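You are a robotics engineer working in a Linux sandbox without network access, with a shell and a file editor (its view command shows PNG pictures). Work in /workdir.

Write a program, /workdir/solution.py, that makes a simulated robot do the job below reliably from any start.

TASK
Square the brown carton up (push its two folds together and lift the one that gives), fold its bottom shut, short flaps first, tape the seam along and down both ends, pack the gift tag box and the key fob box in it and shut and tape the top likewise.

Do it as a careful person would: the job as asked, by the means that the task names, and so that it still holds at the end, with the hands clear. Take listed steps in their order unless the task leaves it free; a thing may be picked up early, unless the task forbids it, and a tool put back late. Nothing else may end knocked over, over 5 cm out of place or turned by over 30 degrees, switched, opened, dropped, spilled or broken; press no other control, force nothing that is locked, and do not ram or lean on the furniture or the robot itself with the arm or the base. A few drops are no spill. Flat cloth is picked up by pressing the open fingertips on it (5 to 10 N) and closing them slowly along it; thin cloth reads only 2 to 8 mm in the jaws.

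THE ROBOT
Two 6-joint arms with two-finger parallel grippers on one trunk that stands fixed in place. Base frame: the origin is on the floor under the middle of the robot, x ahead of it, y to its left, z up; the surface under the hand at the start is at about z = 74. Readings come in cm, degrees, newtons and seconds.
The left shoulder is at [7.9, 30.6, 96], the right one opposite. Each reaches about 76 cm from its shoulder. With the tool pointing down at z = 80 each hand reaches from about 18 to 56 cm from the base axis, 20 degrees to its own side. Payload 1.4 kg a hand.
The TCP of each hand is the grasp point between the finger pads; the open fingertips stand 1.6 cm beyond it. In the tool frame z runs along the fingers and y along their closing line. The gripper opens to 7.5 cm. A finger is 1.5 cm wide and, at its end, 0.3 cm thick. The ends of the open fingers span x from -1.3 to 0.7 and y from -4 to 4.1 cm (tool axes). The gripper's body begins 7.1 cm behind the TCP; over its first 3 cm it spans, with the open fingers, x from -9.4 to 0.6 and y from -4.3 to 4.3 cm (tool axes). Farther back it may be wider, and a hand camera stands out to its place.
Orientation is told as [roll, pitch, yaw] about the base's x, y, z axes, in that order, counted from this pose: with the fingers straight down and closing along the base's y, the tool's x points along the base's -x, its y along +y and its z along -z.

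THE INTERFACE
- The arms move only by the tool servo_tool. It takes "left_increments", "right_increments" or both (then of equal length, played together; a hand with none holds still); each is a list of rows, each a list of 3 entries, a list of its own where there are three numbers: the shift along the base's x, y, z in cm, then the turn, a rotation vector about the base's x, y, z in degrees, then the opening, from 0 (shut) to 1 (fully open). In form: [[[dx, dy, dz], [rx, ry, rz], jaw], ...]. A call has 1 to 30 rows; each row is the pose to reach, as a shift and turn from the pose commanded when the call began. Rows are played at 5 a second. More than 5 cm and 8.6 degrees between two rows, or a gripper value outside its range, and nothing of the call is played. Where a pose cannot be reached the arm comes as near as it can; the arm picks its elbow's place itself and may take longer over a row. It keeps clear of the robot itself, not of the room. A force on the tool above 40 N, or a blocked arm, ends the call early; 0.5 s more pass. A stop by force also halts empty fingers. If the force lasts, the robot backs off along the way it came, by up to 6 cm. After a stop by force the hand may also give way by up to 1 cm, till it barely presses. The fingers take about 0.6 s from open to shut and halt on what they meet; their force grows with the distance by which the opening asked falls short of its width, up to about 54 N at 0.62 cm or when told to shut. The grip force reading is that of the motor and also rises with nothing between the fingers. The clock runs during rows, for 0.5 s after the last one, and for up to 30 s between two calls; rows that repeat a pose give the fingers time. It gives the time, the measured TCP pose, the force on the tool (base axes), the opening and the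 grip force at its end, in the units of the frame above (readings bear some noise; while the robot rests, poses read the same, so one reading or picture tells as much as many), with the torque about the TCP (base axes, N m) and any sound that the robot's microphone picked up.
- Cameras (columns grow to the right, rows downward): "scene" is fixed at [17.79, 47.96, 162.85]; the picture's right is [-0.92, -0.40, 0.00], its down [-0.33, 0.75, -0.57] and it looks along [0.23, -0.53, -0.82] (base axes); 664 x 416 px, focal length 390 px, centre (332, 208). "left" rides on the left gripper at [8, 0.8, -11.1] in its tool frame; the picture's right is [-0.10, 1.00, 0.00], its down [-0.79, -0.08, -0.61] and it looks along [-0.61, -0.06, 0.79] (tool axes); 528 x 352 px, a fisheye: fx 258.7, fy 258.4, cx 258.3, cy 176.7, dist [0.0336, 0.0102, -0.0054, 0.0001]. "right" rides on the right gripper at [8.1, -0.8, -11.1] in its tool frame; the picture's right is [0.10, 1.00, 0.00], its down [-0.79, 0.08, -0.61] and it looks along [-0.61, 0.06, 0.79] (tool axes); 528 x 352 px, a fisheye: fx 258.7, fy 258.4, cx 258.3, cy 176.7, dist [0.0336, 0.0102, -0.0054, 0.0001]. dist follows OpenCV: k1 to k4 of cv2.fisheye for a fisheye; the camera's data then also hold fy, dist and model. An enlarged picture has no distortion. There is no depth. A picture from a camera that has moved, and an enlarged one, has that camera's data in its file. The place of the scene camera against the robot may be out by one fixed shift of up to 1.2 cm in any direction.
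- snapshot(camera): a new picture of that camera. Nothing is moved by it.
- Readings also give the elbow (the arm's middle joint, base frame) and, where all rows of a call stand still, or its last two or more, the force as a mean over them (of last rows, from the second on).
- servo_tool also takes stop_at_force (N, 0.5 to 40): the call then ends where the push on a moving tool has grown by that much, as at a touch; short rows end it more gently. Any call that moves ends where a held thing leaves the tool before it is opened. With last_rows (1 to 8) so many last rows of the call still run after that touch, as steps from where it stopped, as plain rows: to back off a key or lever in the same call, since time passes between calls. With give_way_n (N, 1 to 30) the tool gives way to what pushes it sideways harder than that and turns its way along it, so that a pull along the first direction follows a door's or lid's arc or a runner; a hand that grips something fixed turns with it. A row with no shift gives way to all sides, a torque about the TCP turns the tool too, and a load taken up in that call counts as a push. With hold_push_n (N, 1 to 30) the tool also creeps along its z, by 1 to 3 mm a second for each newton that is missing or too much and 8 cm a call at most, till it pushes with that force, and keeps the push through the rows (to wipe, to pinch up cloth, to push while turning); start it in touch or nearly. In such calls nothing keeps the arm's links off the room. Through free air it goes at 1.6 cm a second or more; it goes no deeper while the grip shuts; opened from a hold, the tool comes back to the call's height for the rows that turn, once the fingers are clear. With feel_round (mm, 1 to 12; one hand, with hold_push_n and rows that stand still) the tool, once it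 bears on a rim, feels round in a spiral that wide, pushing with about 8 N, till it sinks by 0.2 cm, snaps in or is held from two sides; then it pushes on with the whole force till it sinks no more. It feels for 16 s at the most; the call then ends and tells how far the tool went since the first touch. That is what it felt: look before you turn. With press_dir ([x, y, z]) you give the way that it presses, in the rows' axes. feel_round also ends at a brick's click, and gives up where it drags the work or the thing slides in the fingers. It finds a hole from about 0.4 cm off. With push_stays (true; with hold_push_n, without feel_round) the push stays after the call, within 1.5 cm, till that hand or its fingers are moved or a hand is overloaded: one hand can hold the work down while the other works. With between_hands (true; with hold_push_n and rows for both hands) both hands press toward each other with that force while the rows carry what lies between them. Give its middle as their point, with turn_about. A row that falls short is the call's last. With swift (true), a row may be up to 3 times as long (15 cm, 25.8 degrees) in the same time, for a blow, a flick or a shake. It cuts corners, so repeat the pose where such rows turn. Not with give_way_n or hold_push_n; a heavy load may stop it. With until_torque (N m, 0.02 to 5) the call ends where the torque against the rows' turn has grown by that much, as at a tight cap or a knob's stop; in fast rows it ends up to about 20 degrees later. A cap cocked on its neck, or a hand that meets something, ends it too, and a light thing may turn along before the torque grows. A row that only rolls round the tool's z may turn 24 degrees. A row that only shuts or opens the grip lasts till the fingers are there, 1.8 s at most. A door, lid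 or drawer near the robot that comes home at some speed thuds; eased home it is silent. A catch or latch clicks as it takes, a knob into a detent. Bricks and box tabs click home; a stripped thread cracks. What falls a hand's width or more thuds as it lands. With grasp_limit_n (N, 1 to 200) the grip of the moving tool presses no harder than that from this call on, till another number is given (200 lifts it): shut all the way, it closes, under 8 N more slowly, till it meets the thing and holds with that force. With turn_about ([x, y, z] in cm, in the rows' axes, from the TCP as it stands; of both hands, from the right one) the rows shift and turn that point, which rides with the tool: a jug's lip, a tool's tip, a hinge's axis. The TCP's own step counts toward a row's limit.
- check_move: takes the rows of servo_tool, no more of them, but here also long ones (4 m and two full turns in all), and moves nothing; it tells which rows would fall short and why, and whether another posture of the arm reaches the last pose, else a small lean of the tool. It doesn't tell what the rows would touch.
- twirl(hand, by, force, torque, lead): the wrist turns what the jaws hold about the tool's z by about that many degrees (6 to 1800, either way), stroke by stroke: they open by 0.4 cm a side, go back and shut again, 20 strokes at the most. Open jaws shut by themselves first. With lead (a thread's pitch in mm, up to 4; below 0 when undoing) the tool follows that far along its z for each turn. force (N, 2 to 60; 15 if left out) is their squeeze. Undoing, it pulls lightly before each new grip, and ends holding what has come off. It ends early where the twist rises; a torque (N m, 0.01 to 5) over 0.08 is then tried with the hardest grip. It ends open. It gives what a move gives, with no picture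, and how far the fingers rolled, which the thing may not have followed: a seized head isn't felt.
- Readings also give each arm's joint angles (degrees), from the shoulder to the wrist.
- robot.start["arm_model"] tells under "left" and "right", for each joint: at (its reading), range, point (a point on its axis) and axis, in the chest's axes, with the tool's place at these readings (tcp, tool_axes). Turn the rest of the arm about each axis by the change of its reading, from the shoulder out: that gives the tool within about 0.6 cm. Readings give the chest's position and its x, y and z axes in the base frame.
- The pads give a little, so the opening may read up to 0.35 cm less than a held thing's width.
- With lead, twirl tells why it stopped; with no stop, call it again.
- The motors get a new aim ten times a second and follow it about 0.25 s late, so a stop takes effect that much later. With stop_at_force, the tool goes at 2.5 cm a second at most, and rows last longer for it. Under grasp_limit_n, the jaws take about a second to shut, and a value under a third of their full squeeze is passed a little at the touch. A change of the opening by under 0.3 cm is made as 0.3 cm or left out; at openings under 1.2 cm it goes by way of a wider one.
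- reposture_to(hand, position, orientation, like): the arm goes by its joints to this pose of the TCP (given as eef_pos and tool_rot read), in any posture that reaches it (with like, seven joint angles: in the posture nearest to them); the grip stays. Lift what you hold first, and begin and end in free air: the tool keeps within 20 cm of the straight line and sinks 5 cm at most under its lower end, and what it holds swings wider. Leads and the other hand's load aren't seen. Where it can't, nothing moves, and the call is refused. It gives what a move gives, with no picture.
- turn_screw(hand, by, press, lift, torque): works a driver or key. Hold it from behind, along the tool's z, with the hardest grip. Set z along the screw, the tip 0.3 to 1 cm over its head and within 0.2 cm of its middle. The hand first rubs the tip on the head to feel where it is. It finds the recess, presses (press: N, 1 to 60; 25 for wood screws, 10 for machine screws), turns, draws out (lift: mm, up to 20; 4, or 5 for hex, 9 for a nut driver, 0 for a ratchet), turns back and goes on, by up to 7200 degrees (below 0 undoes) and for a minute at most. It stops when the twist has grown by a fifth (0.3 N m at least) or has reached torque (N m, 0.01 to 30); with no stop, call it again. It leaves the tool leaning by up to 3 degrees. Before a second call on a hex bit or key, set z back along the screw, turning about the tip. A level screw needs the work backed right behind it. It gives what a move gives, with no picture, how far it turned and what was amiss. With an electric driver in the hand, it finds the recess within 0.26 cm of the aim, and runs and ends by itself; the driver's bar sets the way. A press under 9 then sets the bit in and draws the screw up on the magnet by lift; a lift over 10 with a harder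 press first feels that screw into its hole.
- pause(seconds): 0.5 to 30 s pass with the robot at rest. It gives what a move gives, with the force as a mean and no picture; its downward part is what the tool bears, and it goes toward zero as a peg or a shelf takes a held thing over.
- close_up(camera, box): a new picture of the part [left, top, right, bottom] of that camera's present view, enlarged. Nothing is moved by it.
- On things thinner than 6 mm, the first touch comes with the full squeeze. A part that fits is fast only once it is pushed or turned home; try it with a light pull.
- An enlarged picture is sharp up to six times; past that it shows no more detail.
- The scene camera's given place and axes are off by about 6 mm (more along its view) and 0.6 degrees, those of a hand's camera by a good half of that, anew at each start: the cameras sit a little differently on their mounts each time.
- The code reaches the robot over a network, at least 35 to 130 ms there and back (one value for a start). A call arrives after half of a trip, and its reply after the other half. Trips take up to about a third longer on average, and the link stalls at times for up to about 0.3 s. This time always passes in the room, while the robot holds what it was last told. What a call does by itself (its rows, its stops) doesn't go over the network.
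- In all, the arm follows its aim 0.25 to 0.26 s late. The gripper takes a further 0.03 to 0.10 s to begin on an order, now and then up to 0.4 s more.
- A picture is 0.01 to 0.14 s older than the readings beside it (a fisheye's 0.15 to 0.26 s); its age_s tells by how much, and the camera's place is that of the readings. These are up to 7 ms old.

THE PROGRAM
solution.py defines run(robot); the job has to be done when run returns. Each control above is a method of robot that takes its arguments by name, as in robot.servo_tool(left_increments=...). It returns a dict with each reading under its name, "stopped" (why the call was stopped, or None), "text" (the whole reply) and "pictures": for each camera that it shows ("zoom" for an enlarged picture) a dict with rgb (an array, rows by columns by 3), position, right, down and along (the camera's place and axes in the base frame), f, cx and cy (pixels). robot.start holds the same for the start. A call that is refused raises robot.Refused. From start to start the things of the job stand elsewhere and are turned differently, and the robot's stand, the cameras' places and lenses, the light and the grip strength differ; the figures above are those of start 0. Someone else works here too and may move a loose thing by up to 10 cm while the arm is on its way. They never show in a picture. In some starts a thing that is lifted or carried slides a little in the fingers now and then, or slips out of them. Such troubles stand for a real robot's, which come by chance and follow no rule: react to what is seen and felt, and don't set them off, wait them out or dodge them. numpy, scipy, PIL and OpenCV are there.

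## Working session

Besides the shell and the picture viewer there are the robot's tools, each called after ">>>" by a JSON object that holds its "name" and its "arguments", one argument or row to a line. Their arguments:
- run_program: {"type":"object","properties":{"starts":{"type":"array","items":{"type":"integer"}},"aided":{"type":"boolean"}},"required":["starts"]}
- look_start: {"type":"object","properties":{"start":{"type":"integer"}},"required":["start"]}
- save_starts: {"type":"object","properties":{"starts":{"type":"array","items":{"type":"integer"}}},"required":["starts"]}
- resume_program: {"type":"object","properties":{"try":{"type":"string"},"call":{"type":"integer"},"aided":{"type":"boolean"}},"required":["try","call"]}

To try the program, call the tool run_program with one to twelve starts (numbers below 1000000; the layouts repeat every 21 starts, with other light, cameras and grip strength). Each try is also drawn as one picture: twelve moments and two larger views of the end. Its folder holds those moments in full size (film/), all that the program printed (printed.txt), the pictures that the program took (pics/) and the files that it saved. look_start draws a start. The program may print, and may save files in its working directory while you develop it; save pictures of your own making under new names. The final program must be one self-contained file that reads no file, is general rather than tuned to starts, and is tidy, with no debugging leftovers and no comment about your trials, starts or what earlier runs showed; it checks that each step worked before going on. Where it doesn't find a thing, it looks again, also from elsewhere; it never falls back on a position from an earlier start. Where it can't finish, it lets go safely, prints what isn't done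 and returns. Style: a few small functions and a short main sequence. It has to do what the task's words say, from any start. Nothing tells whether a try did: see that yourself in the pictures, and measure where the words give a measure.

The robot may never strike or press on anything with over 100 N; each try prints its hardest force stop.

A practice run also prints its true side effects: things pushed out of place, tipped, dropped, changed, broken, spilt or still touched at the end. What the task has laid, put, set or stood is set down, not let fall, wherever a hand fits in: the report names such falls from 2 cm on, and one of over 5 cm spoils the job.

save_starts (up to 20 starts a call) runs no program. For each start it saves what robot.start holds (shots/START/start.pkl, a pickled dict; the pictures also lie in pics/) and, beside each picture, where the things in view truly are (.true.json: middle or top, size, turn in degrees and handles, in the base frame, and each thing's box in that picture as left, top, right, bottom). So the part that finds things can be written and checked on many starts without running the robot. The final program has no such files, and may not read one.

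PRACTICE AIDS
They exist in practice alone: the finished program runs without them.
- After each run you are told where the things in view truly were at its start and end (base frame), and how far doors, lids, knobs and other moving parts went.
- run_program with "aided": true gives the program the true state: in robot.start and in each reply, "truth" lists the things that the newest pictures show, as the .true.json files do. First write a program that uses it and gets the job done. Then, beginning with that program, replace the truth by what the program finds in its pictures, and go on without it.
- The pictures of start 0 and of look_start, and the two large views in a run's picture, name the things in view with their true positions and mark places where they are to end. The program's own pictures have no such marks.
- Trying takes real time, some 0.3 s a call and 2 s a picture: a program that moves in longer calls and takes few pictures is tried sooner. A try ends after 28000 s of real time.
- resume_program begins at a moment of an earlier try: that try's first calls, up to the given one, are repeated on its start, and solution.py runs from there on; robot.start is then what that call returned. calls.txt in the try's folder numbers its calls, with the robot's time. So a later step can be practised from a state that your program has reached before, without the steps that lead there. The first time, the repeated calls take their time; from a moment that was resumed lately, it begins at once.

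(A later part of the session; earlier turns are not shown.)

```bash
cd /workdir && ./b.sh && diff -q solution.py tmp/solution_137.py && echo same && cat b.sh && wc -l prog/*
```

```text
same
#!/bin/bash
# b.sh [hook.py ...] : solution.py = prog/*.py + hooks
cd /workdir; cat prog/*.py > solution.py
for f in "$@"; do cat "$f" >> solution.py; done
python3 -m pyflakes solution.py 2>/dev/null; python3 -c "compile(open('solution.py').read(),'s','exec')"
  291 prog/a_model.py
  232 prog/b_rig.py
  271 prog/c_see.py
  150 prog/d_handle.py
  517 prog/e_carton.py
   86 prog/f_main.py
 1547 total
```

```bash
cd /workdir && cat prog/a_model.py
```

```text
"""Squares up a flat carton, shuts and tapes its bottom, packs two boxes in it, shuts and tapes its top.

Lengths are in cm, angles in degrees and forces in N, in the robot's base frame. Things are found by
fitting their outlines to the pictures of the two hand cameras. The joints are soft, so a push is
made by commanding the joint deflection that goes with it, and it is felt the same way.
"""
from collections import namedtuple
from contextlib import contextmanager, suppress
from functools import cached_property
from itertools import islice, product

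import cv2
import numpy as np
from scipy.ndimage import map_coordinates
from scipy.optimize import least_squares
from scipy.spatial.distance import cdist
from scipy.spatial.transform import Rotation

X, Y, Z = np.eye(3)
NONE = np.zeros(3)
DOWN = np.diag([-1.0, 1.0, -1.0])
TABLE = 74.0


class Failed(Exception):
    """A step didn't work out."""


def check(condition, trouble):
    if not condition:
        raise Failed(trouble)


# ---------------------------------------------------------------- geometry

def vec(*values):
    return np.array(values, float)


def length(v):
    return np.linalg.norm(v, axis=-1)


def unit(v):
    return v / max(length(v), 1e-9)


def sin(degrees):
    return np.sin(np.radians(degrees))


def cos(degrees):
    return np.cos(np.radians(degrees))


def bearing(v):
    return np.degrees(np.arctan2(v[1], v[0]))


def wrap(angle, near=0.0, period=360):
    return near + (angle - near + period / 2) % period - period / 2


def rot(axis, degrees):
    """Rotation about a unit axis; an array of angles gives a stack of matrices."""
    a = np.asarray(degrees, float)[..., None, None]
    K = np.array([[0, -axis[2], axis[1]], [axis[2], 0, -axis[0]], [-axis[1], axis[0], 0]])
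    return np.eye(3) + sin(a) * K + (1 - cos(a)) * (K @ K)


def to_rotvec(R):
    return Rotation.from_matrix(R).as_rotvec(degrees=True)


def from_rotvec(v):
    return Rotation.from_rotvec(v, degrees=True).as_matrix()


def aim(azimuth, tilt, roll=0.0):
    """Tool axes: tilted from straight down toward an azimuth, then rolled about the fingers."""
    return rot(Z, azimuth) @ rot(Y, -tilt) @ DOWN @ rot(Z, roll)


class Frame:
    """A level frame at a pose (x, y, azimuth) and a height over the table; U is at the azimuth, V left of it."""

    def __init__(self, pose, height=0.0):
        self.origin, self.azimuth, self.axes = vec(*pose[:2], TABLE + height), pose[2], rot(Z, pose[2])
        self.U, self.V = self.axes.T[:2]

    def __call__(self, u, v, z):
        return self.origin + self.axes @ vec(u, v, z)

    def of(self, point):
        return (point - self.origin) @ self.axes


def between(start, end):
    """Poses along the straight way from one to the other."""
    return np.linspace(start, end, int(length((vec(*end) - start) / vec(3, 3, 10))) + 2)


def near(pose, goal, distance, angle, period=180):
    return length(pose[:2] - goal[:2]) < distance and abs(wrap(pose[2] - goal[2], period=period)) < angle


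class Solid(namedtuple("Solid", "centre axes half round", defaults=[False])):
    """A cuboid, or a disc about its third axis."""
    CUBE = np.array(list(product((-1, 1), repeat=3)))
    DISC = np.array([(cos(a), sin(a), z) for a in range(0, 360, 20) for z in (-1, 1)])

    def moved(self, R, shift):
        return self._replace(centre=R @ self.centre + shift, axes=R @ self.axes)

    def corners(self):
        return self.centre + ((self.DISC if self.round else self.CUBE) * self.half) @ self.axes.T

    def surface(self):
        grid = np.array(list(product(*(np.linspace(-1, 1, int(half / 2) + 2) for half in self.half))))
        return self.corners() if self.round else self.centre + (grid * self.half) @ self.axes.T

    def distance(self, points):
        local = np.abs((points - self.centre) @ self.axes)
        if self.round:
            local[..., :2] = np.hypot(local[..., :1], local[..., 1:2]) * vec(1, 0)
        out = local - self.half
        return length(np.maximum(out, 0)) + np.minimum(out.max(-1), 0)


def block(low, high):
    return Solid((vec(*low) + high) / 2, np.eye(3), (vec(*high) - low) / 2)


# ---------------------------------------------------------------- the arms' build

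LIMITS = np.array([[-148, 148], [-88, 118], [34, 175], [-88, 88], [-88, 88], [-118, 118]])
STIFFNESS = np.radians(vec(80, 80, 80, 10, 10, 10)) * 100  # N cm per degree
FRICTION = vec(50, 60, 50, 8, 8, 6)  # N cm
UPPER_ARM, FOREARM, WRIST, HAND = vec(0, 0, 26.4), vec(24.5, 0, 6), vec(7.4, 0, 0), vec(4.4, 0, 16.63)
TIP = vec(-0.3, 0, 1.6)
OPENING = 7.5


def forward(base, q):
    """Tool position and axes, and the points and axes of the six joints, for one or many postures."""
    q = np.moveaxis(q, -1, 0)
    swivel = rot(Z, q[0])
    upper, fore, wrist = (swivel @ rot(Y, a) for a in (q[1], q[1] + q[2] - 90, q[1] + q[2] + q[3] - 90))
    R = wrist @ rot(Z, -q[4]) @ rot(X, q[5]) @ rot(Y, 90)
    chain = base + np.cumsum([swivel @ NONE, swivel @ X * 2, upper @ UPPER_ARM, fore @ FOREARM, wrist @ WRIST,
                              R @ NONE], axis=0)
    axes = [swivel @ Z, upper @ Y, upper @ Y, upper @ Y, -wrist @ Z, R @ Z]
    return chain[5] + R @ HAND, R, chain, np.array(axes)


def inverse(base, p, R):
    """Joint angles for a tool pose; beyond the arm's length the elbow comes out stretched, past its limit."""
    wrist = p - R @ HAND - base
    swivel = bearing(wrist)
    R, wrist = rot(Z, -swivel) @ R, rot(Z, -swivel) @ wrist
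    sideways = -np.degrees(np.arcsin(np.clip(R[1, 2], -1, 1)))
    pitch = np.degrees(np.arctan2(-R[2, 2], R[0, 2]))
    roll = bearing(((rot(Y, pitch) @ rot(Z, -sideways)).T @ R[:, 1])[1:])
    x, _, z = wrist - rot(Y, pitch) @ WRIST - 2 * X
    a, b, d = length(UPPER_ARM), length(FOREARM), np.hypot(x, z)
    at_shoulder, at_elbow = np.degrees(np.arccos(np.clip([(a * a + d * d - b * b) / (2 * a * d),
                                                          (a * a + b * b - d * d) / (2 * a * b)], -1, 1)))
    lift, elbow = bearing((z, x)) - at_shoulder, 180 - at_elbow + bearing(FOREARM[::2])
    return vec(swivel, lift, elbow, wrap(pitch - lift - elbow + 90), sideways, roll)


def margin(q):
    return np.minimum(q - LIMITS[:, 0], LIMITS[:, 1] - q).min()


def levers(base, q, point):
    """Joint torques per newton at a point that moves with the hand."""
    _, _, chain, axes = forward(base, q)
    return np.cross(axes, point - chain)


def hand_parts(jaw):
    """Surface points of the two fingers, the body, the motor and the camera, in the tool frame."""
    profile = [(1.6, -0.7, .25), (0.4, -1.7, .4), (-0.8, -2.8, .6), (-2, -3.8, 1), (-3.4, -5, 1.6),
               (-4.7, -7, 2.2), (-5.6, -9.5, 2.6)]
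    finger = np.array([(x, jaw * OPENING / 2 + y, z) for z, back, thick in profile
                       for x in np.linspace(back, .65, int(1.8 - back / 2.5) + 1) for y in (0, thick)])
    body = [(x, y, z) for x in np.linspace(-9.5, .6, 5) for y in (-4.3, 0, 4.3) for z in (-7, -9.4)]
    motor = [(-4.4 + 3.5 * cos(a), 3.5 * sin(a), z) for a in range(0, 360, 60) for z in (-12, -16, -20)]
    camera = list(product((6.9, 10.1), (-1.9, 1.9), (-10.9, -14.1))) + [(x, 0, -12) for x in (1, 3, 5)]
    return [finger, finger * vec(1, -1, 1), np.array(body), np.array(motor), np.array(camera)]


# ---------------------------------------------------------------- the things

CARD = 0.35
HALF_LENGTH, HALF_WIDTH, HALF_HEIGHT, FLAP = 11.0, 7.5, 5.05, 7.6
STANCES = {"standing": np.eye(3), "lying": np.column_stack([X, Z, -Y]), "on end": rot(Y, 90)}
ROLLER = vec(23.55, -3.35, 2.9)  # from the table under the middle of the tape gun's handle
ROOM = [block((-50, -200, 0), (200, 200, TABLE)), block((-15, -43, 0), (15, 43, 89)),
        block((-9, -3.5, 0), (-2, 3.5, 170)), block((69, -90, 0), (200, 60, 78)),
        block((74, -60, 0), (200, 20, 104))]


class Shape(namedtuple("Shape", "solids")):
    """A form that doesn't bend."""

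    def bent(self, amounts):
        return self


class Form(namedtuple("Form", "stance shear far near short below", defaults=[0, 0, 0, 0])):
    """The carton's shape: its corner angle, and how far its two long flaps, its short flaps and the flaps
    of its other end are folded in. Its length lies at its azimuth."""

    def bent(self, amounts):
        """The form with its first four angles changed, each in units of how much it tends to vary."""
        play = 0 if self == FLAT else vec(10, 0, 0, 0) if self.stance == "lying" else vec(2, 10, 10, 10)
        return Form(self.stance, *(self[1:5] + play * amounts), self.below)

    @cached_property
    def solids(self):
        slant = vec(cos(self.shear), sin(self.shear), 0)
        walls = [(-slant * HALF_WIDTH, X, HALF_LENGTH, HALF_HEIGHT, self.far),
                 (slant * HALF_WIDTH, -X, HALF_LENGTH, HALF_HEIGHT, self.near),
                 (X * HALF_LENGTH, slant, HALF_WIDTH, HALF_HEIGHT - CARD, self.short),
                 (-X * HALF_LENGTH, -slant, HALF_WIDTH, HALF_HEIGHT - CARD, self.short)]
        cards = []
        for middle, along, width, height, above in walls:
            inward = vec(-along[1], along[0], 0)
            middle = middle - inward * CARD / 2
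            cards.append(Solid(middle, np.column_stack([along, Z, inward]), vec(width, height, CARD / 2)))
            for up, fold in ((Z, above), (-Z, self.below)):
                out, face = up * cos(fold) + inward * sin(fold), inward * cos(fold) - up * sin(fold)
                cards.append(Solid(middle + up * height + out * FLAP / 2, np.column_stack([along, out, face]),
                                   vec(width - .3, FLAP / 2, CARD / 2)))
        cards = [card.moved(STANCES[self.stance], 0) for card in cards]
        lowest = min(card.centre[2] - np.abs(card.axes[2]) @ card.half for card in cards)
        cards = [card.moved(np.eye(3), -Z * lowest) for card in cards]
        if self == FLAT:  # only its upper layer shows, and the tips of the long flaps under it
            return cards[3:6] + cards[9:] + [card._replace(half=card.half - 2 * X) for card in cards[1:3]]
        return cards


FLAT = Form("lying", 2)


class Thing:
    """Something on the table: its colour, its shape and where it is believed to be."""
    coloured, doubted, period = slice(None), NONE, 180

    def __init__(self, name, colour, form, pose):
        self.name, self.colour, self.form, self.pose = name, colour, form, vec(*pose)

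    def solids(self, pose=None, form=None):
        frame = Frame(self.pose if pose is None else pose)
        return [solid.moved(frame.axes, frame.origin) for solid in (form or self.form).solids]

    def middle(self):
        return np.mean([solid.centre for solid in self.solids()[self.coloured]], axis=0)


class Box(Thing):
    """A small box, with its length at its azimuth. Grasps are tool poses in its own frame."""
    weight, squeeze, jaw, skews = 2.4, 28, 1.0, (0, -14, 14)

    def __init__(self, name, colour, size, pose):
        self.width, self.height, self.balance = size[1], size[2], Z * size[2] / 2
        choices = product((1.5, size[2] / 2), (30, 15, 45, 0, 60, -15, -30, -45), (0, 180))
        self.grasps = [(self.balance + Z * high - rot(Z, way) @ X * sin(tilt) * 2, aim(way, tilt))
                       for high, tilt, way in choices]
        super().__init__(name, colour, Shape([Solid(self.balance, np.eye(3), vec(*size) / 2 - .1)]), pose)


# The tape gun's handle, hub, roll, roller and side plate. When it lies overturned, the plate hides most of the hub.
UPRIGHT = Shape([block((-6, -1, 1.2), (7, 1, 4.6)), Solid(vec(13.05, 2.5, 5.2), np.eye(3), vec(3.8, 3.8, .3), True),
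                 Solid(vec(13.05, 2.5, 2.9), np.eye(3), vec(5.45, 5.45, 2.4), True),
                 Solid(ROLLER, np.eye(3), vec(1.2, 1.2, 2.9), True), block((7, -4, 0), (23.5, 1, .5))])
OVERTURNED = Shape([solid.moved(rot(Y, -4) @ rot(X, 180), Z * 5)
                    for solid in (UPRIGHT.solids[0], block((10.6, 4.7, .3), (15.6, 6.2, .5)), *UPRIGHT.solids[2:])])


class Gun(Thing):
    """The tape gun as it lies, with its handle at its azimuth."""
    weight, squeeze, period, width, jaw, skews = 4.3, 200, 360, 2.2, .7, (0,)
    balance, coloured = vec(11, 1.2, 2.9), slice(2)

    @property
    def grasps(self):
        return [(vec(3 if self.form is UPRIGHT else -1, 0, 2.4), aim(way, tilt))
                for way, tilts in ((0, (30, 20, 40, 10, 50, 0)), (180, (0, -15, 15, 30))) for tilt in tilts]
```

```bash
cd /workdir && cat prog/c_see.py prog/d_handle.py
```

```text
# ---------------------------------------------------------------- seeing

LENS, PICTURE = np.array([[260, 0, 400], [0, 260, 260], [0, 0, 1.0]]), (800, 360)
CAMERA, SIGHT = vec(8, 0, -11.1), vec(-sin(16), 0, cos(16))  # in the tool frame; the sight line clears the fingers

Colour = namedtuple("Colour", "hue span faint full tint")  # faint and full are saturations; the tint marks edges
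COLOURS = {"brown": Colour(32, 11, .2, .27, X - Z), "green": Colour(155, 42, .22, .36, Y - X),
           "red": Colour(-8, 22, .2, .55, X - Y), "blue": Colour(215, 12, .36, .46, Z - X)}
ERROR_SIZES = np.repeat([.7, 2.5, .3, .25, .4], 3)
Edges = namedtuple("Edges", "view weights pixels normals sizes sought")
Fit = namedtuple("Fit", "count share overlap pose form")


def camera_axes(picture):
    return from_rotvec(to_rotvec(np.column_stack([picture[axis] for axis in ("right", "down", "along")])))


def sample(image, pixels, order=1):
    return map_coordinates(image, [pixels[..., 1], pixels[..., 0]], order=order)


def cover(outlines):
    mask = np.zeros(PICTURE[::-1], np.uint8)
    for pixels in outlines:
        cv2.fillConvexPoly(mask, cv2.convexHull(np.int32(pixels * 8)), 1, shift=3)
    return mask


def colour_cast(rgb, free):
    """The logarithm of the colour that the nearly grey pixels have."""
    plain, cast = np.log(rgb[(free > 0) & (rgb.max(2) < 250) & (rgb.min(2) > 50)][::9]), np.zeros(3)
    for spread in (.5, .25, .15):
        grey = plain[np.ptp(plain - cast, axis=1) < spread]
        cast = grey.mean(0) if len(grey) > 200 else cast
    return cast - cast.mean()


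def pale_card(rgb):
    """Daylight makes card look nearly grey, but it stays a little yellower than grey things."""
    red, green, blue = cv2.split(cv2.GaussianBlur(rgb, (0, 0), 1.5))
    yellower = 1 - (.56 * red + .44 * blue) / np.maximum(green, 1)
    return np.where((green > 120) & (red > blue) & (yellower < .06), np.clip(yellower / .012 - 1, -1, 1), -1)


def evidence(rgb, colour):
    """How much each pixel speaks for the colour, from -1 to 1; all but brown things carry pale labels."""
    hue, saturation, _ = cv2.split(cv2.cvtColor(rgb, cv2.COLOR_RGB2HSV))
    depth = np.clip((saturation - colour.faint) / (colour.full - colour.faint), -1, 1)
    own = np.where(np.abs(wrap(hue - colour.hue)) < colour.span, depth, -1)
    if colour is COLOURS["brown"]:
        return np.maximum(own, pale_card(rgb))
    patches = cv2.findContours(np.uint8(own > .1), cv2.RETR_EXTERNAL, cv2.CHAIN_APPROX_SIMPLE)[0]
    return np.maximum(own, np.where(cover(patches), .3, -1))


class View:
    """A hand camera's picture with the lens's bending taken out and the robot's own parts blanked."""

    def __init__(self, arm, picture):
        self.arm, self.q = arm, arm.read()
        lens = np.array([[picture["f"], 0, picture["cx"] - .5], [0, picture["fy"], picture["cy"] - .5], [0, 0, 1]])
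        maps = cv2.fisheye.initUndistortRectifyMap(lens, vec(*picture["dist"]), np.eye(3), LENS, PICTURE, cv2.CV_32F)
        rgb = cv2.remap(cv2.GaussianBlur(np.float32(picture["rgb"]), (0, 0), .6), *maps, cv2.INTER_LINEAR)
        (p, R), (centres, radii) = arm.pose(), arm.other.spheres(arm.other.joints()[None], arm.other.jaw)
        parts = [p + part @ R.T for part in hand_parts(arm.gap() / OPENING)[:2]]
        parts += [centre + Solid.CUBE * (radius + 1.5) for centre, radius in zip(centres[0], radii)]
        blank = cover(self.project(part) for part in parts if self.local(part)[:, 2].min() > 1) | (rgb.max(2) < 4)
        self.free = 1 - cv2.dilate(blank, np.ones((11, 11)))
        arm.casts.append(colour_cast(rgb, self.free))
        self.rgb = np.float32(rgb / np.exp(np.median(arm.casts, axis=0)))
        self.evidence = {name: evidence(self.rgb, colour) * self.free for name, colour in COLOURS.items()}
        self.tint = {name: self.rgb @ np.float32(colour.tint) for name, colour in COLOURS.items()}

    def local(self, points, errors=None):
        errors = self.arm.errors if errors is None else errors
        (p, R, _, _), (place, axes) = forward(self.arm.base(errors), self.q + errors[:6]), self.arm.mount
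        return (points - p - R @ (place + errors[9:12])) @ (R @ from_rotvec(errors[12:]) @ axes)

    def project(self, points, errors=None):
        seen = self.local(points, errors) @ LENS.T
        return seen[..., :2] / np.maximum(seen[..., 2:], 1)


def shown(thing, pose=None, form=None):
    return thing.solids(pose, form)[thing.coloured]


def corners_of(solids):
    return np.vstack([solid.corners() for solid in solids])


def outline(view, solids):
    """Points along the silhouette, as weights of the corners, with their pixels and outward normals."""
    corners = corners_of(solids)
    pixels, picks, local = view.project(corners), np.eye(len(corners)), view.local(corners)
    hulls, weights, normals, first = [], [], [], 0
    for solid in solids:
        own = first + np.arange(len(solid.corners()))
        first += len(own)
        if solid.half[2] < CARD:  # a card's cut edges are dark: only its nearer face shows its colour
            own = min(own[::2], own[1::2], key=lambda face: length(local[face].mean(0)))
        hulls.append(own[cv2.convexHull(np.float32(pixels[own]), returnPoints=False)[:, 0]])
        for a, b in zip(hulls[-1], np.roll(hulls[-1], -1)):
            count = min(int(length(pixels[b] - pixels[a]) / 5 + .5), 30)
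            shares = (np.arange(count)[:, None] + .5) / max(count, 1)
            weights.append(picks[a] * (1 - shares) + picks[b] * shares)
            normals.append(np.tile(unit(pixels[b] - pixels[a])[::-1] * vec(1, -1), (count, 1)))
    weights, normals = np.vstack(weights), np.vstack(normals)
    body, pixels = cover(pixels[hull] for hull in hulls), view.project(weights @ corners)
    outside = np.max([sample(body, pixels + normals * reach, 0) for reach in (3, 7)], axis=0)
    seen = sample(view.free, pixels, 0) * sample(body, pixels - 3 * normals, 0) > outside
    return weights[seen], pixels[seen], normals[seen]


def match(view, colour, solids, window):
    """Where the picture has the colour's edge, within a window across the silhouette that widens nearby."""
    weights, pixels, normals = outline(view, solids)
    sizes = np.clip(30 / view.local(weights @ corners_of(solids))[:, 2], 1, 2)
    steps = np.arange(-2 * window - 3, 2 * window + 3.1, .5)

    def across(image, shift, order=1):
        return sample(image, pixels[:, None] + normals[:, None] * (steps + shift)[:, None], order)
    tint = view.tint[colour]
    drop = across(tint, -1.5) - across(tint, 1.5)
    likely = drop * (across(tint, 3) < .6 * across(tint, -3)) * (across(view.evidence[colour], -3, 0) > 0)
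    likely *= across(view.free, 3, 0) * (np.abs(steps) <= window * sizes[:, None])
    peak = likely.max(1, keepdims=True)
    crest = np.maximum(drop - .6 * peak, 1e-9) * (np.abs(steps - steps[likely.argmax(1), None]) < 3)
    pixels, found = pixels + normals * (crest @ steps / crest.sum(1))[:, None], peak[:, 0] > 4
    return Edges(view, weights[found], pixels[found], normals[found], sizes[found], len(pixels))


def misfit(edges, corners, errors=None):
    return ((edges.view.project(edges.weights @ corners, errors) - edges.pixels) * edges.normals).sum(1) / edges.sizes


def overlap(views, colour, solids):
    """How many pixels within the silhouette have the colour, less those that haven't."""
    return sum((view.evidence[colour] * cover(view.project(s.corners()) for s in solids)).sum() for view in views)


def rough_poses(thing, form, views, spans):
    """The likeliest poses on a grid about the believed one: those where most of the thing has its colour."""
    def colourfulness(poses):
        points = inner @ rot(Z, -poses[:, 2]) + (poses * vec(1, 1, 0))[:, None]
        return sum(sample(view.evidence[thing.colour], view.project(points), 0).sum(1) for view in views)
    solids, spans = shown(thing, NONE, form), np.minimum(spans, 180)
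    inner = np.vstack([s.centre + (s.corners() - s.centre) * share for s in solids for share in (.8, .4)])
    inner = inner[np.random.default_rng(0).permutation(len(inner))[:64]]
    grid = [np.arange(-(span // step), span // step + 1) * step for span, step in zip(spans, (1.2, 1.2, 7))]
    offsets = np.array(list(product(*grid)))
    poses = thing.pose + offsets
    score = np.concatenate([colourfulness(part) for part in np.array_split(poses, len(grid[0]))])
    score = score - length(offsets / spans)
    for _ in range(4):
        best = poses[score.argmax()]
        yield best
        score[length((poses - best) / vec(4, 4, 25)) < 1] = -np.inf


def refine(thing, form, views, start):
    """Fits the pose, and how the form is bent, to the edges in the pictures."""
    def misfits(x):
        corners = corners_of(shown(thing, x[:3], form.bent(x[3:])))
        return np.concatenate([misfit(e, corners) for e in edges])

    def residuals(x):
        tamed = np.arctan(misfits(x) * 2 / window) * window / 2
        return np.r_[tamed * 3 / np.sqrt(len(tamed) + 15), (x - prior) / sizes]
    x = prior = np.r_[start, 0, 0, 0, 0]
    sizes = vec(1, 1, 3, 1, 1, 1, 1)
    for window in (16, 10, 6, 4):
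        edges = [match(view, thing.colour, shown(thing, x[:3], form.bent(x[3:])), window) for view in views]
        x = least_squares(residuals, x, x_scale=sizes, max_nfev=6).x
    count, pose, form = (np.abs(misfits(x)) < 2.5).sum(), x[:3], form.bent(x[3:])
    share = count / max(sum(e.sought for e in edges), 1)
    return Fit(count, share, overlap(views, thing.colour, shown(thing, pose, form)), pose, form)


def worth(fit):
    return fit.overlap * (1 + fit.share)


def best_fit(thing, form, views, spans):
    fits = [refine(thing, form, views, thing.pose)]
    for pose in rough_poses(thing, form, views, spans):
        if not any(near(pose, fit.pose, 2, 8, thing.period) and fit.share > .5 for fit in fits):
            fits.append(refine(thing, form, views, pose))
        if max(fits, key=worth).share > .7:
            break
    return max(fits, key=worth)


def recognise(thing, views, forms=(), spans=(11, 11, 35)):
    """Updates the thing's pose, and which of the forms it has, and tells whether the pictures show it."""
    fit = max((best_fit(thing, form, views, spans) for form in forms or [thing.form]), key=worth)
    found = fit.count >= 15 and fit.share >= .45 and fit.overlap > 0
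    if found:
        thing.pose, thing.form = fit.pose, fit.form
    return found


def viewpoints(arm, thing):
    """Free postures from which the hand's camera has the thing above the fingers."""
    target, goals = thing.middle(), []
    distances = (38, 46) if target[2] > TABLE + 6 else (27, 35, 45)
    for azimuth, steep, distance, roll in product(range(-120, 121, 15), (10, 25, 40, 55), distances, (-30, 0, 30)):
        R = aim(azimuth, steep - 16, roll)
        goals.append(Goal(target - R @ (SIGHT * distance + CAMERA), R, 1.0))
    options = [(inverse(arm.base(), goal.p, goal.R), goal) for goal in goals]
    options = [(q, goal) for q, goal in options if margin(q) > 8 and q[2] > 55]
    free = arm.clearance(np.array([q for q, _ in options]), 1.0) > 4.5 if options else []
    return [option for option, ok in zip(options, free) if ok]


def survey(arm, thing):
    """Pictures of the thing: from the nearest place, then from postures that differ as much as they can."""
    taken = []
    while options := viewpoints(arm, thing):
        q, goal = (max(options, key=lambda option: length(option[0] - taken).min()) if taken else
                   min(options, key=lambda option: length(option[0] - arm.joints())))
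        taken.append(q)
        arm.travel(goal)
        yield arm.look()


def find(thing, arms, forms=(), spans=(11, 11, 35)):
    """Looks for the thing about its believed place; if it isn't there, looks again, more widely and from elsewhere."""
    surveys, views, found = [survey(arm, thing) for arm in arms], [], False
    for wider in (1, 1.4, 1.8, 1.8):
        pose, views = thing.pose, views[-len(arms):] + [view for pictures in surveys for view in islice(pictures, 1)]
        if views and recognise(thing, views, forms, vec(*spans) * wider):
            found = True
            if near(thing.pose, pose, 5, 30):
                break
    check(found, f"the {thing.name} isn't to be seen")
    return views


def confirm(thing, arms):
    """Looks from where the hands are, just before they touch the thing, as it may have been moved, and tells
    where it seems to be. This close view is overruled where better ones have since found it in the same place."""
    pose, form, doubted = thing.pose, thing.form, thing.doubted
    found = recognise(thing, [arm.look() for arm in arms])
    seen, thing.pose, thing.form = thing.pose, pose, form
    if found and near(seen, pose, 2.1, 11):
        return seen
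    thing.doubted = pose
    check(near(doubted, pose, 1.5, 5), f"the {thing.name} may have been moved")
    return pose


def calibrate(rig, count):
    """Fits the errors of both arms and their cameras, and the flat carton's pose, to many pictures of it."""
    def residuals(x):
        corners, errors = corners_of(shown(carton, x[:3])), dict(zip(rig.arms, x[3:].reshape(2, -1)))
        return np.concatenate([misfit(e, corners, errors[e.view.arm]) * .4 for e in edges] + [x[3:] / sizes[3:]])
    carton, views, sizes = rig.carton, [], np.r_[1, 1, 2, ERROR_SIZES, ERROR_SIZES]
    for arm in rig.arms:
        arm.other.travel(arm.other.home)
        views += [arm.other.look(), *islice(survey(arm, carton), count)]
    poses = [next(rough_poses(carton, FLAT, [view], (11, 11, 21))) for view in views]
    for window in (20, 16, 8, 4, 3):
        edges = [match(view, carton.colour, shown(carton, pose), window) for view, pose in zip(views, poses)]
        x = least_squares(residuals, np.r_[carton.pose, rig.left.errors, rig.right.errors], loss="soft_l1",
                          f_scale=window / 10, x_scale=sizes, max_nfev=8).x
        carton.pose, (rig.left.errors, rig.right.errors) = x[:3], x[3:].reshape(2, -1)
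        poses = [carton.pose] * len(views)
    return (np.abs(residuals(x)[:-30]) < .6).sum() / max(sum(e.sought for e in edges), 1)


# ---------------------------------------------------------------- handling things

def tries(what, done, count=4):
    """Counts attempts until the thing is done."""
    for attempt in range(count):
        if done():
            return
        yield attempt
    check(done(), f"it didn't work to {what}")


@contextmanager
def careful(rig):
    """Whatever goes wrong within, the hands end free, so that they can look and try again."""
    try:
        yield
    except Failed as trouble:
        print("Trouble:", trouble)
        let_go(rig)


def let_go(rig):
    """Takes the force off, lays back what is still held and draws the hands away."""
    for arm in rig.arms[::-1]:
        for _ in range(3):
            if arm.held and abs(arm.gap() - arm.held.width) > .8:
                frame = held_frame(arm)
                arm.held.pose, arm.held = vec(*frame.origin[:2], bearing(frame.axes[:, 0])), None
            with suppress(Failed):
                (lay_back if arm.held else back_off)(arm)
                break


def back_off(arm, distance=5):
    p, R = arm.pose()
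    jaw = max(arm.jaw, min(1, (arm.gap() + 1.5) / OPENING))
    ways = [[Goal(p, R, jaw), Goal(p + way * distance, R, jaw)] for way in (-R @ Z, unit(Z - R @ Z), Z, NONE)]
    arm.move(*max(ways, key=lambda goals: min(arm.slack(goals), 1) + min(arm.room(goals, jaw)[1], 1)), step=1.5)


def grasping(grasp, frame, jaw=None):
    return Goal(frame(*grasp[0]), frame.axes @ grasp[1], jaw)


def holding(thing, grasp, frame, *loads):
    return grasping(grasp, frame)._replace(loads=[(frame(*thing.balance), -Z * thing.weight), *loads])


def held_frame(arm):
    (p, R), (place, axes), frame = arm.pose(), arm.grasp, Frame(NONE)
    frame.axes = R @ axes.T
    frame.origin = p - frame.axes @ place
    return frame


def take(arm, thing, grasp, skew=0):
    """Grips the thing; fingers that come down askew turn it by that much."""
    arm.travel(grasping(grasp, Frame(thing.pose + Z * skew, 8), 1.0))
    thing.pose = confirm(thing, [arm]) + Z * skew
    arm.move(*(grasping(grasp, Frame(thing.pose, lift), thing.jaw) for lift in (7, 0)))
    arm.grip(0, thing.squeeze)
    check(abs(arm.gap() - thing.width) < .6, f"the {thing.name} isn't in the fingers")
    arm.held, arm.grasp = thing, grasp


def put_down(arm, pose):
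    thing, grasp = arm.held, arm.grasp
    arm.move(*(holding(thing, grasp, Frame(pose, lift)) for lift in (.5, 0)), grasping(grasp, Frame(pose)), step=.6)
    arm.held, thing.pose = None, vec(*pose)
    arm.grip((thing.width + 1.5) / OPENING)
    arm.move(grasping(grasp, Frame(pose, 8)), step=2)


def lay_back(arm):
    arm.travel(holding(arm.held, arm.grasp, Frame(arm.held.pose, 10)))
    put_down(arm, arm.held.pose)


def carry(arm, end):
    """Carries the held thing just over the table, round other things, or else over them."""
    start = arm.held.pose
    vias = sorted(product(range(38, 62, 4), range(-58, 33, 5), (start[2], end[2])),
                  key=lambda via: length(via[:2] - start[:2]) + length(via[:2] - end[:2]))
    for lift, *corners in [(1.8, start, end), *((1.8, start, via, end) for via in vias[:50]), (10, start, end)]:
        goals = [holding(arm.held, arm.grasp, Frame(pose, lift))
                 for leg in zip(corners, corners[1:]) for pose in between(*leg)]
        room = arm.room(goals, arm.held.width / OPENING)
        if room.min() > min(room[0], room[-1], 1.2) - .3 and arm.slack(goals) > 0:
            return arm.move(*goals, step=1.5)
    raise Failed(f"there is no way for the {arm.held.name}")


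def slide(rig, thing, goal, spots, height=1.2, tilt=16, force=6):
    """Presses on a thing of that height, with each arm at its spot along it, and drags it to the goal."""
    def press(arm, pose, lift=0, push=NONE):
        heading = bearing(Frame(start)(spots[arm], 0, 0) - arm.shoulder) + pose[2] - start[2]
        return fingertip(Frame(pose, height + lift)(spots[arm], 0, 0), aim(heading, tilt), .7, push * force)

    def drag(arm):
        pull = unit(press(arm, goal).p - press(arm, start).p) * .37
        return [press(arm, start), press(arm, start, 0, -Z),
                *(press(arm, pose, 0, pull - Z) for pose in between(start, goal)),
                press(arm, goal, 0, -Z), press(arm, goal), press(arm, goal, 4)]
    start = thing.pose
    rig.travel({arm: press(arm, start, 7) for arm in spots})
    confirm(thing, spots)
    rig.move({arm: drag(arm) for arm in spots})
    thing.pose = goal


def room_for(rig, thing, place):
    points = np.vstack([solid.surface() for solid in thing.solids(place)])
    return min(solid.distance(points).min() for other in rig.things if other is not thing for solid in other.solids())


def plan_shift(rig, thing, arms, places):
    """The first free place that an arm can take the thing to, with that arm, its best grasp and skew."""
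    def ease(option):
        arm, grasp, skew, end = option
        goals = [grasping(grasp, Frame(pose, lift)) for pose in (thing.pose + Z * skew, end) for lift in (0, 4, 8)]
        slack = arm.slack(goals) / 15
        return slack if slack < .1 else min(slack, arm.room(goals, thing.jaw, thing).min() / .7, 1 - abs(skew) / 30)
    for place in places:
        ends = [vec(*place) + Z * turn for turn in range(-720, 721, thing.period)
                if abs(place[2] + turn - thing.pose[2]) <= 180]
        if room_for(rig, thing, place) > .8:
            best = max(product(arms, thing.grasps, thing.skews, ends), key=ease)
            if ease(best) > .2:
                return best
    return None


def relocate(rig, thing, arms, places, stopovers=(), tolerance=2.0):
    """Moves a box or the gun to one of the places, if need be by way of a stopover."""
    def arrived():
        return any(near(thing.pose, place, tolerance, 10, thing.period) for place in places)
    for _ in tries(f"move the {thing.name}", arrived, 5):
        rig.travel({arm: arm.home for arm in rig.arms})
        plan = plan_shift(rig, thing, arms, [*places, *stopovers])
        check(plan, f"no hand can move the {thing.name}")
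        arm, grasp, skew, end = plan
        with careful(rig):
            take(arm, thing, grasp, skew)
            carry(arm, end)
            put_down(arm, end)
            if recognise(thing, [arm.look()]):
                continue
        find(thing, [arm], spans=(16, 16, 100))
```

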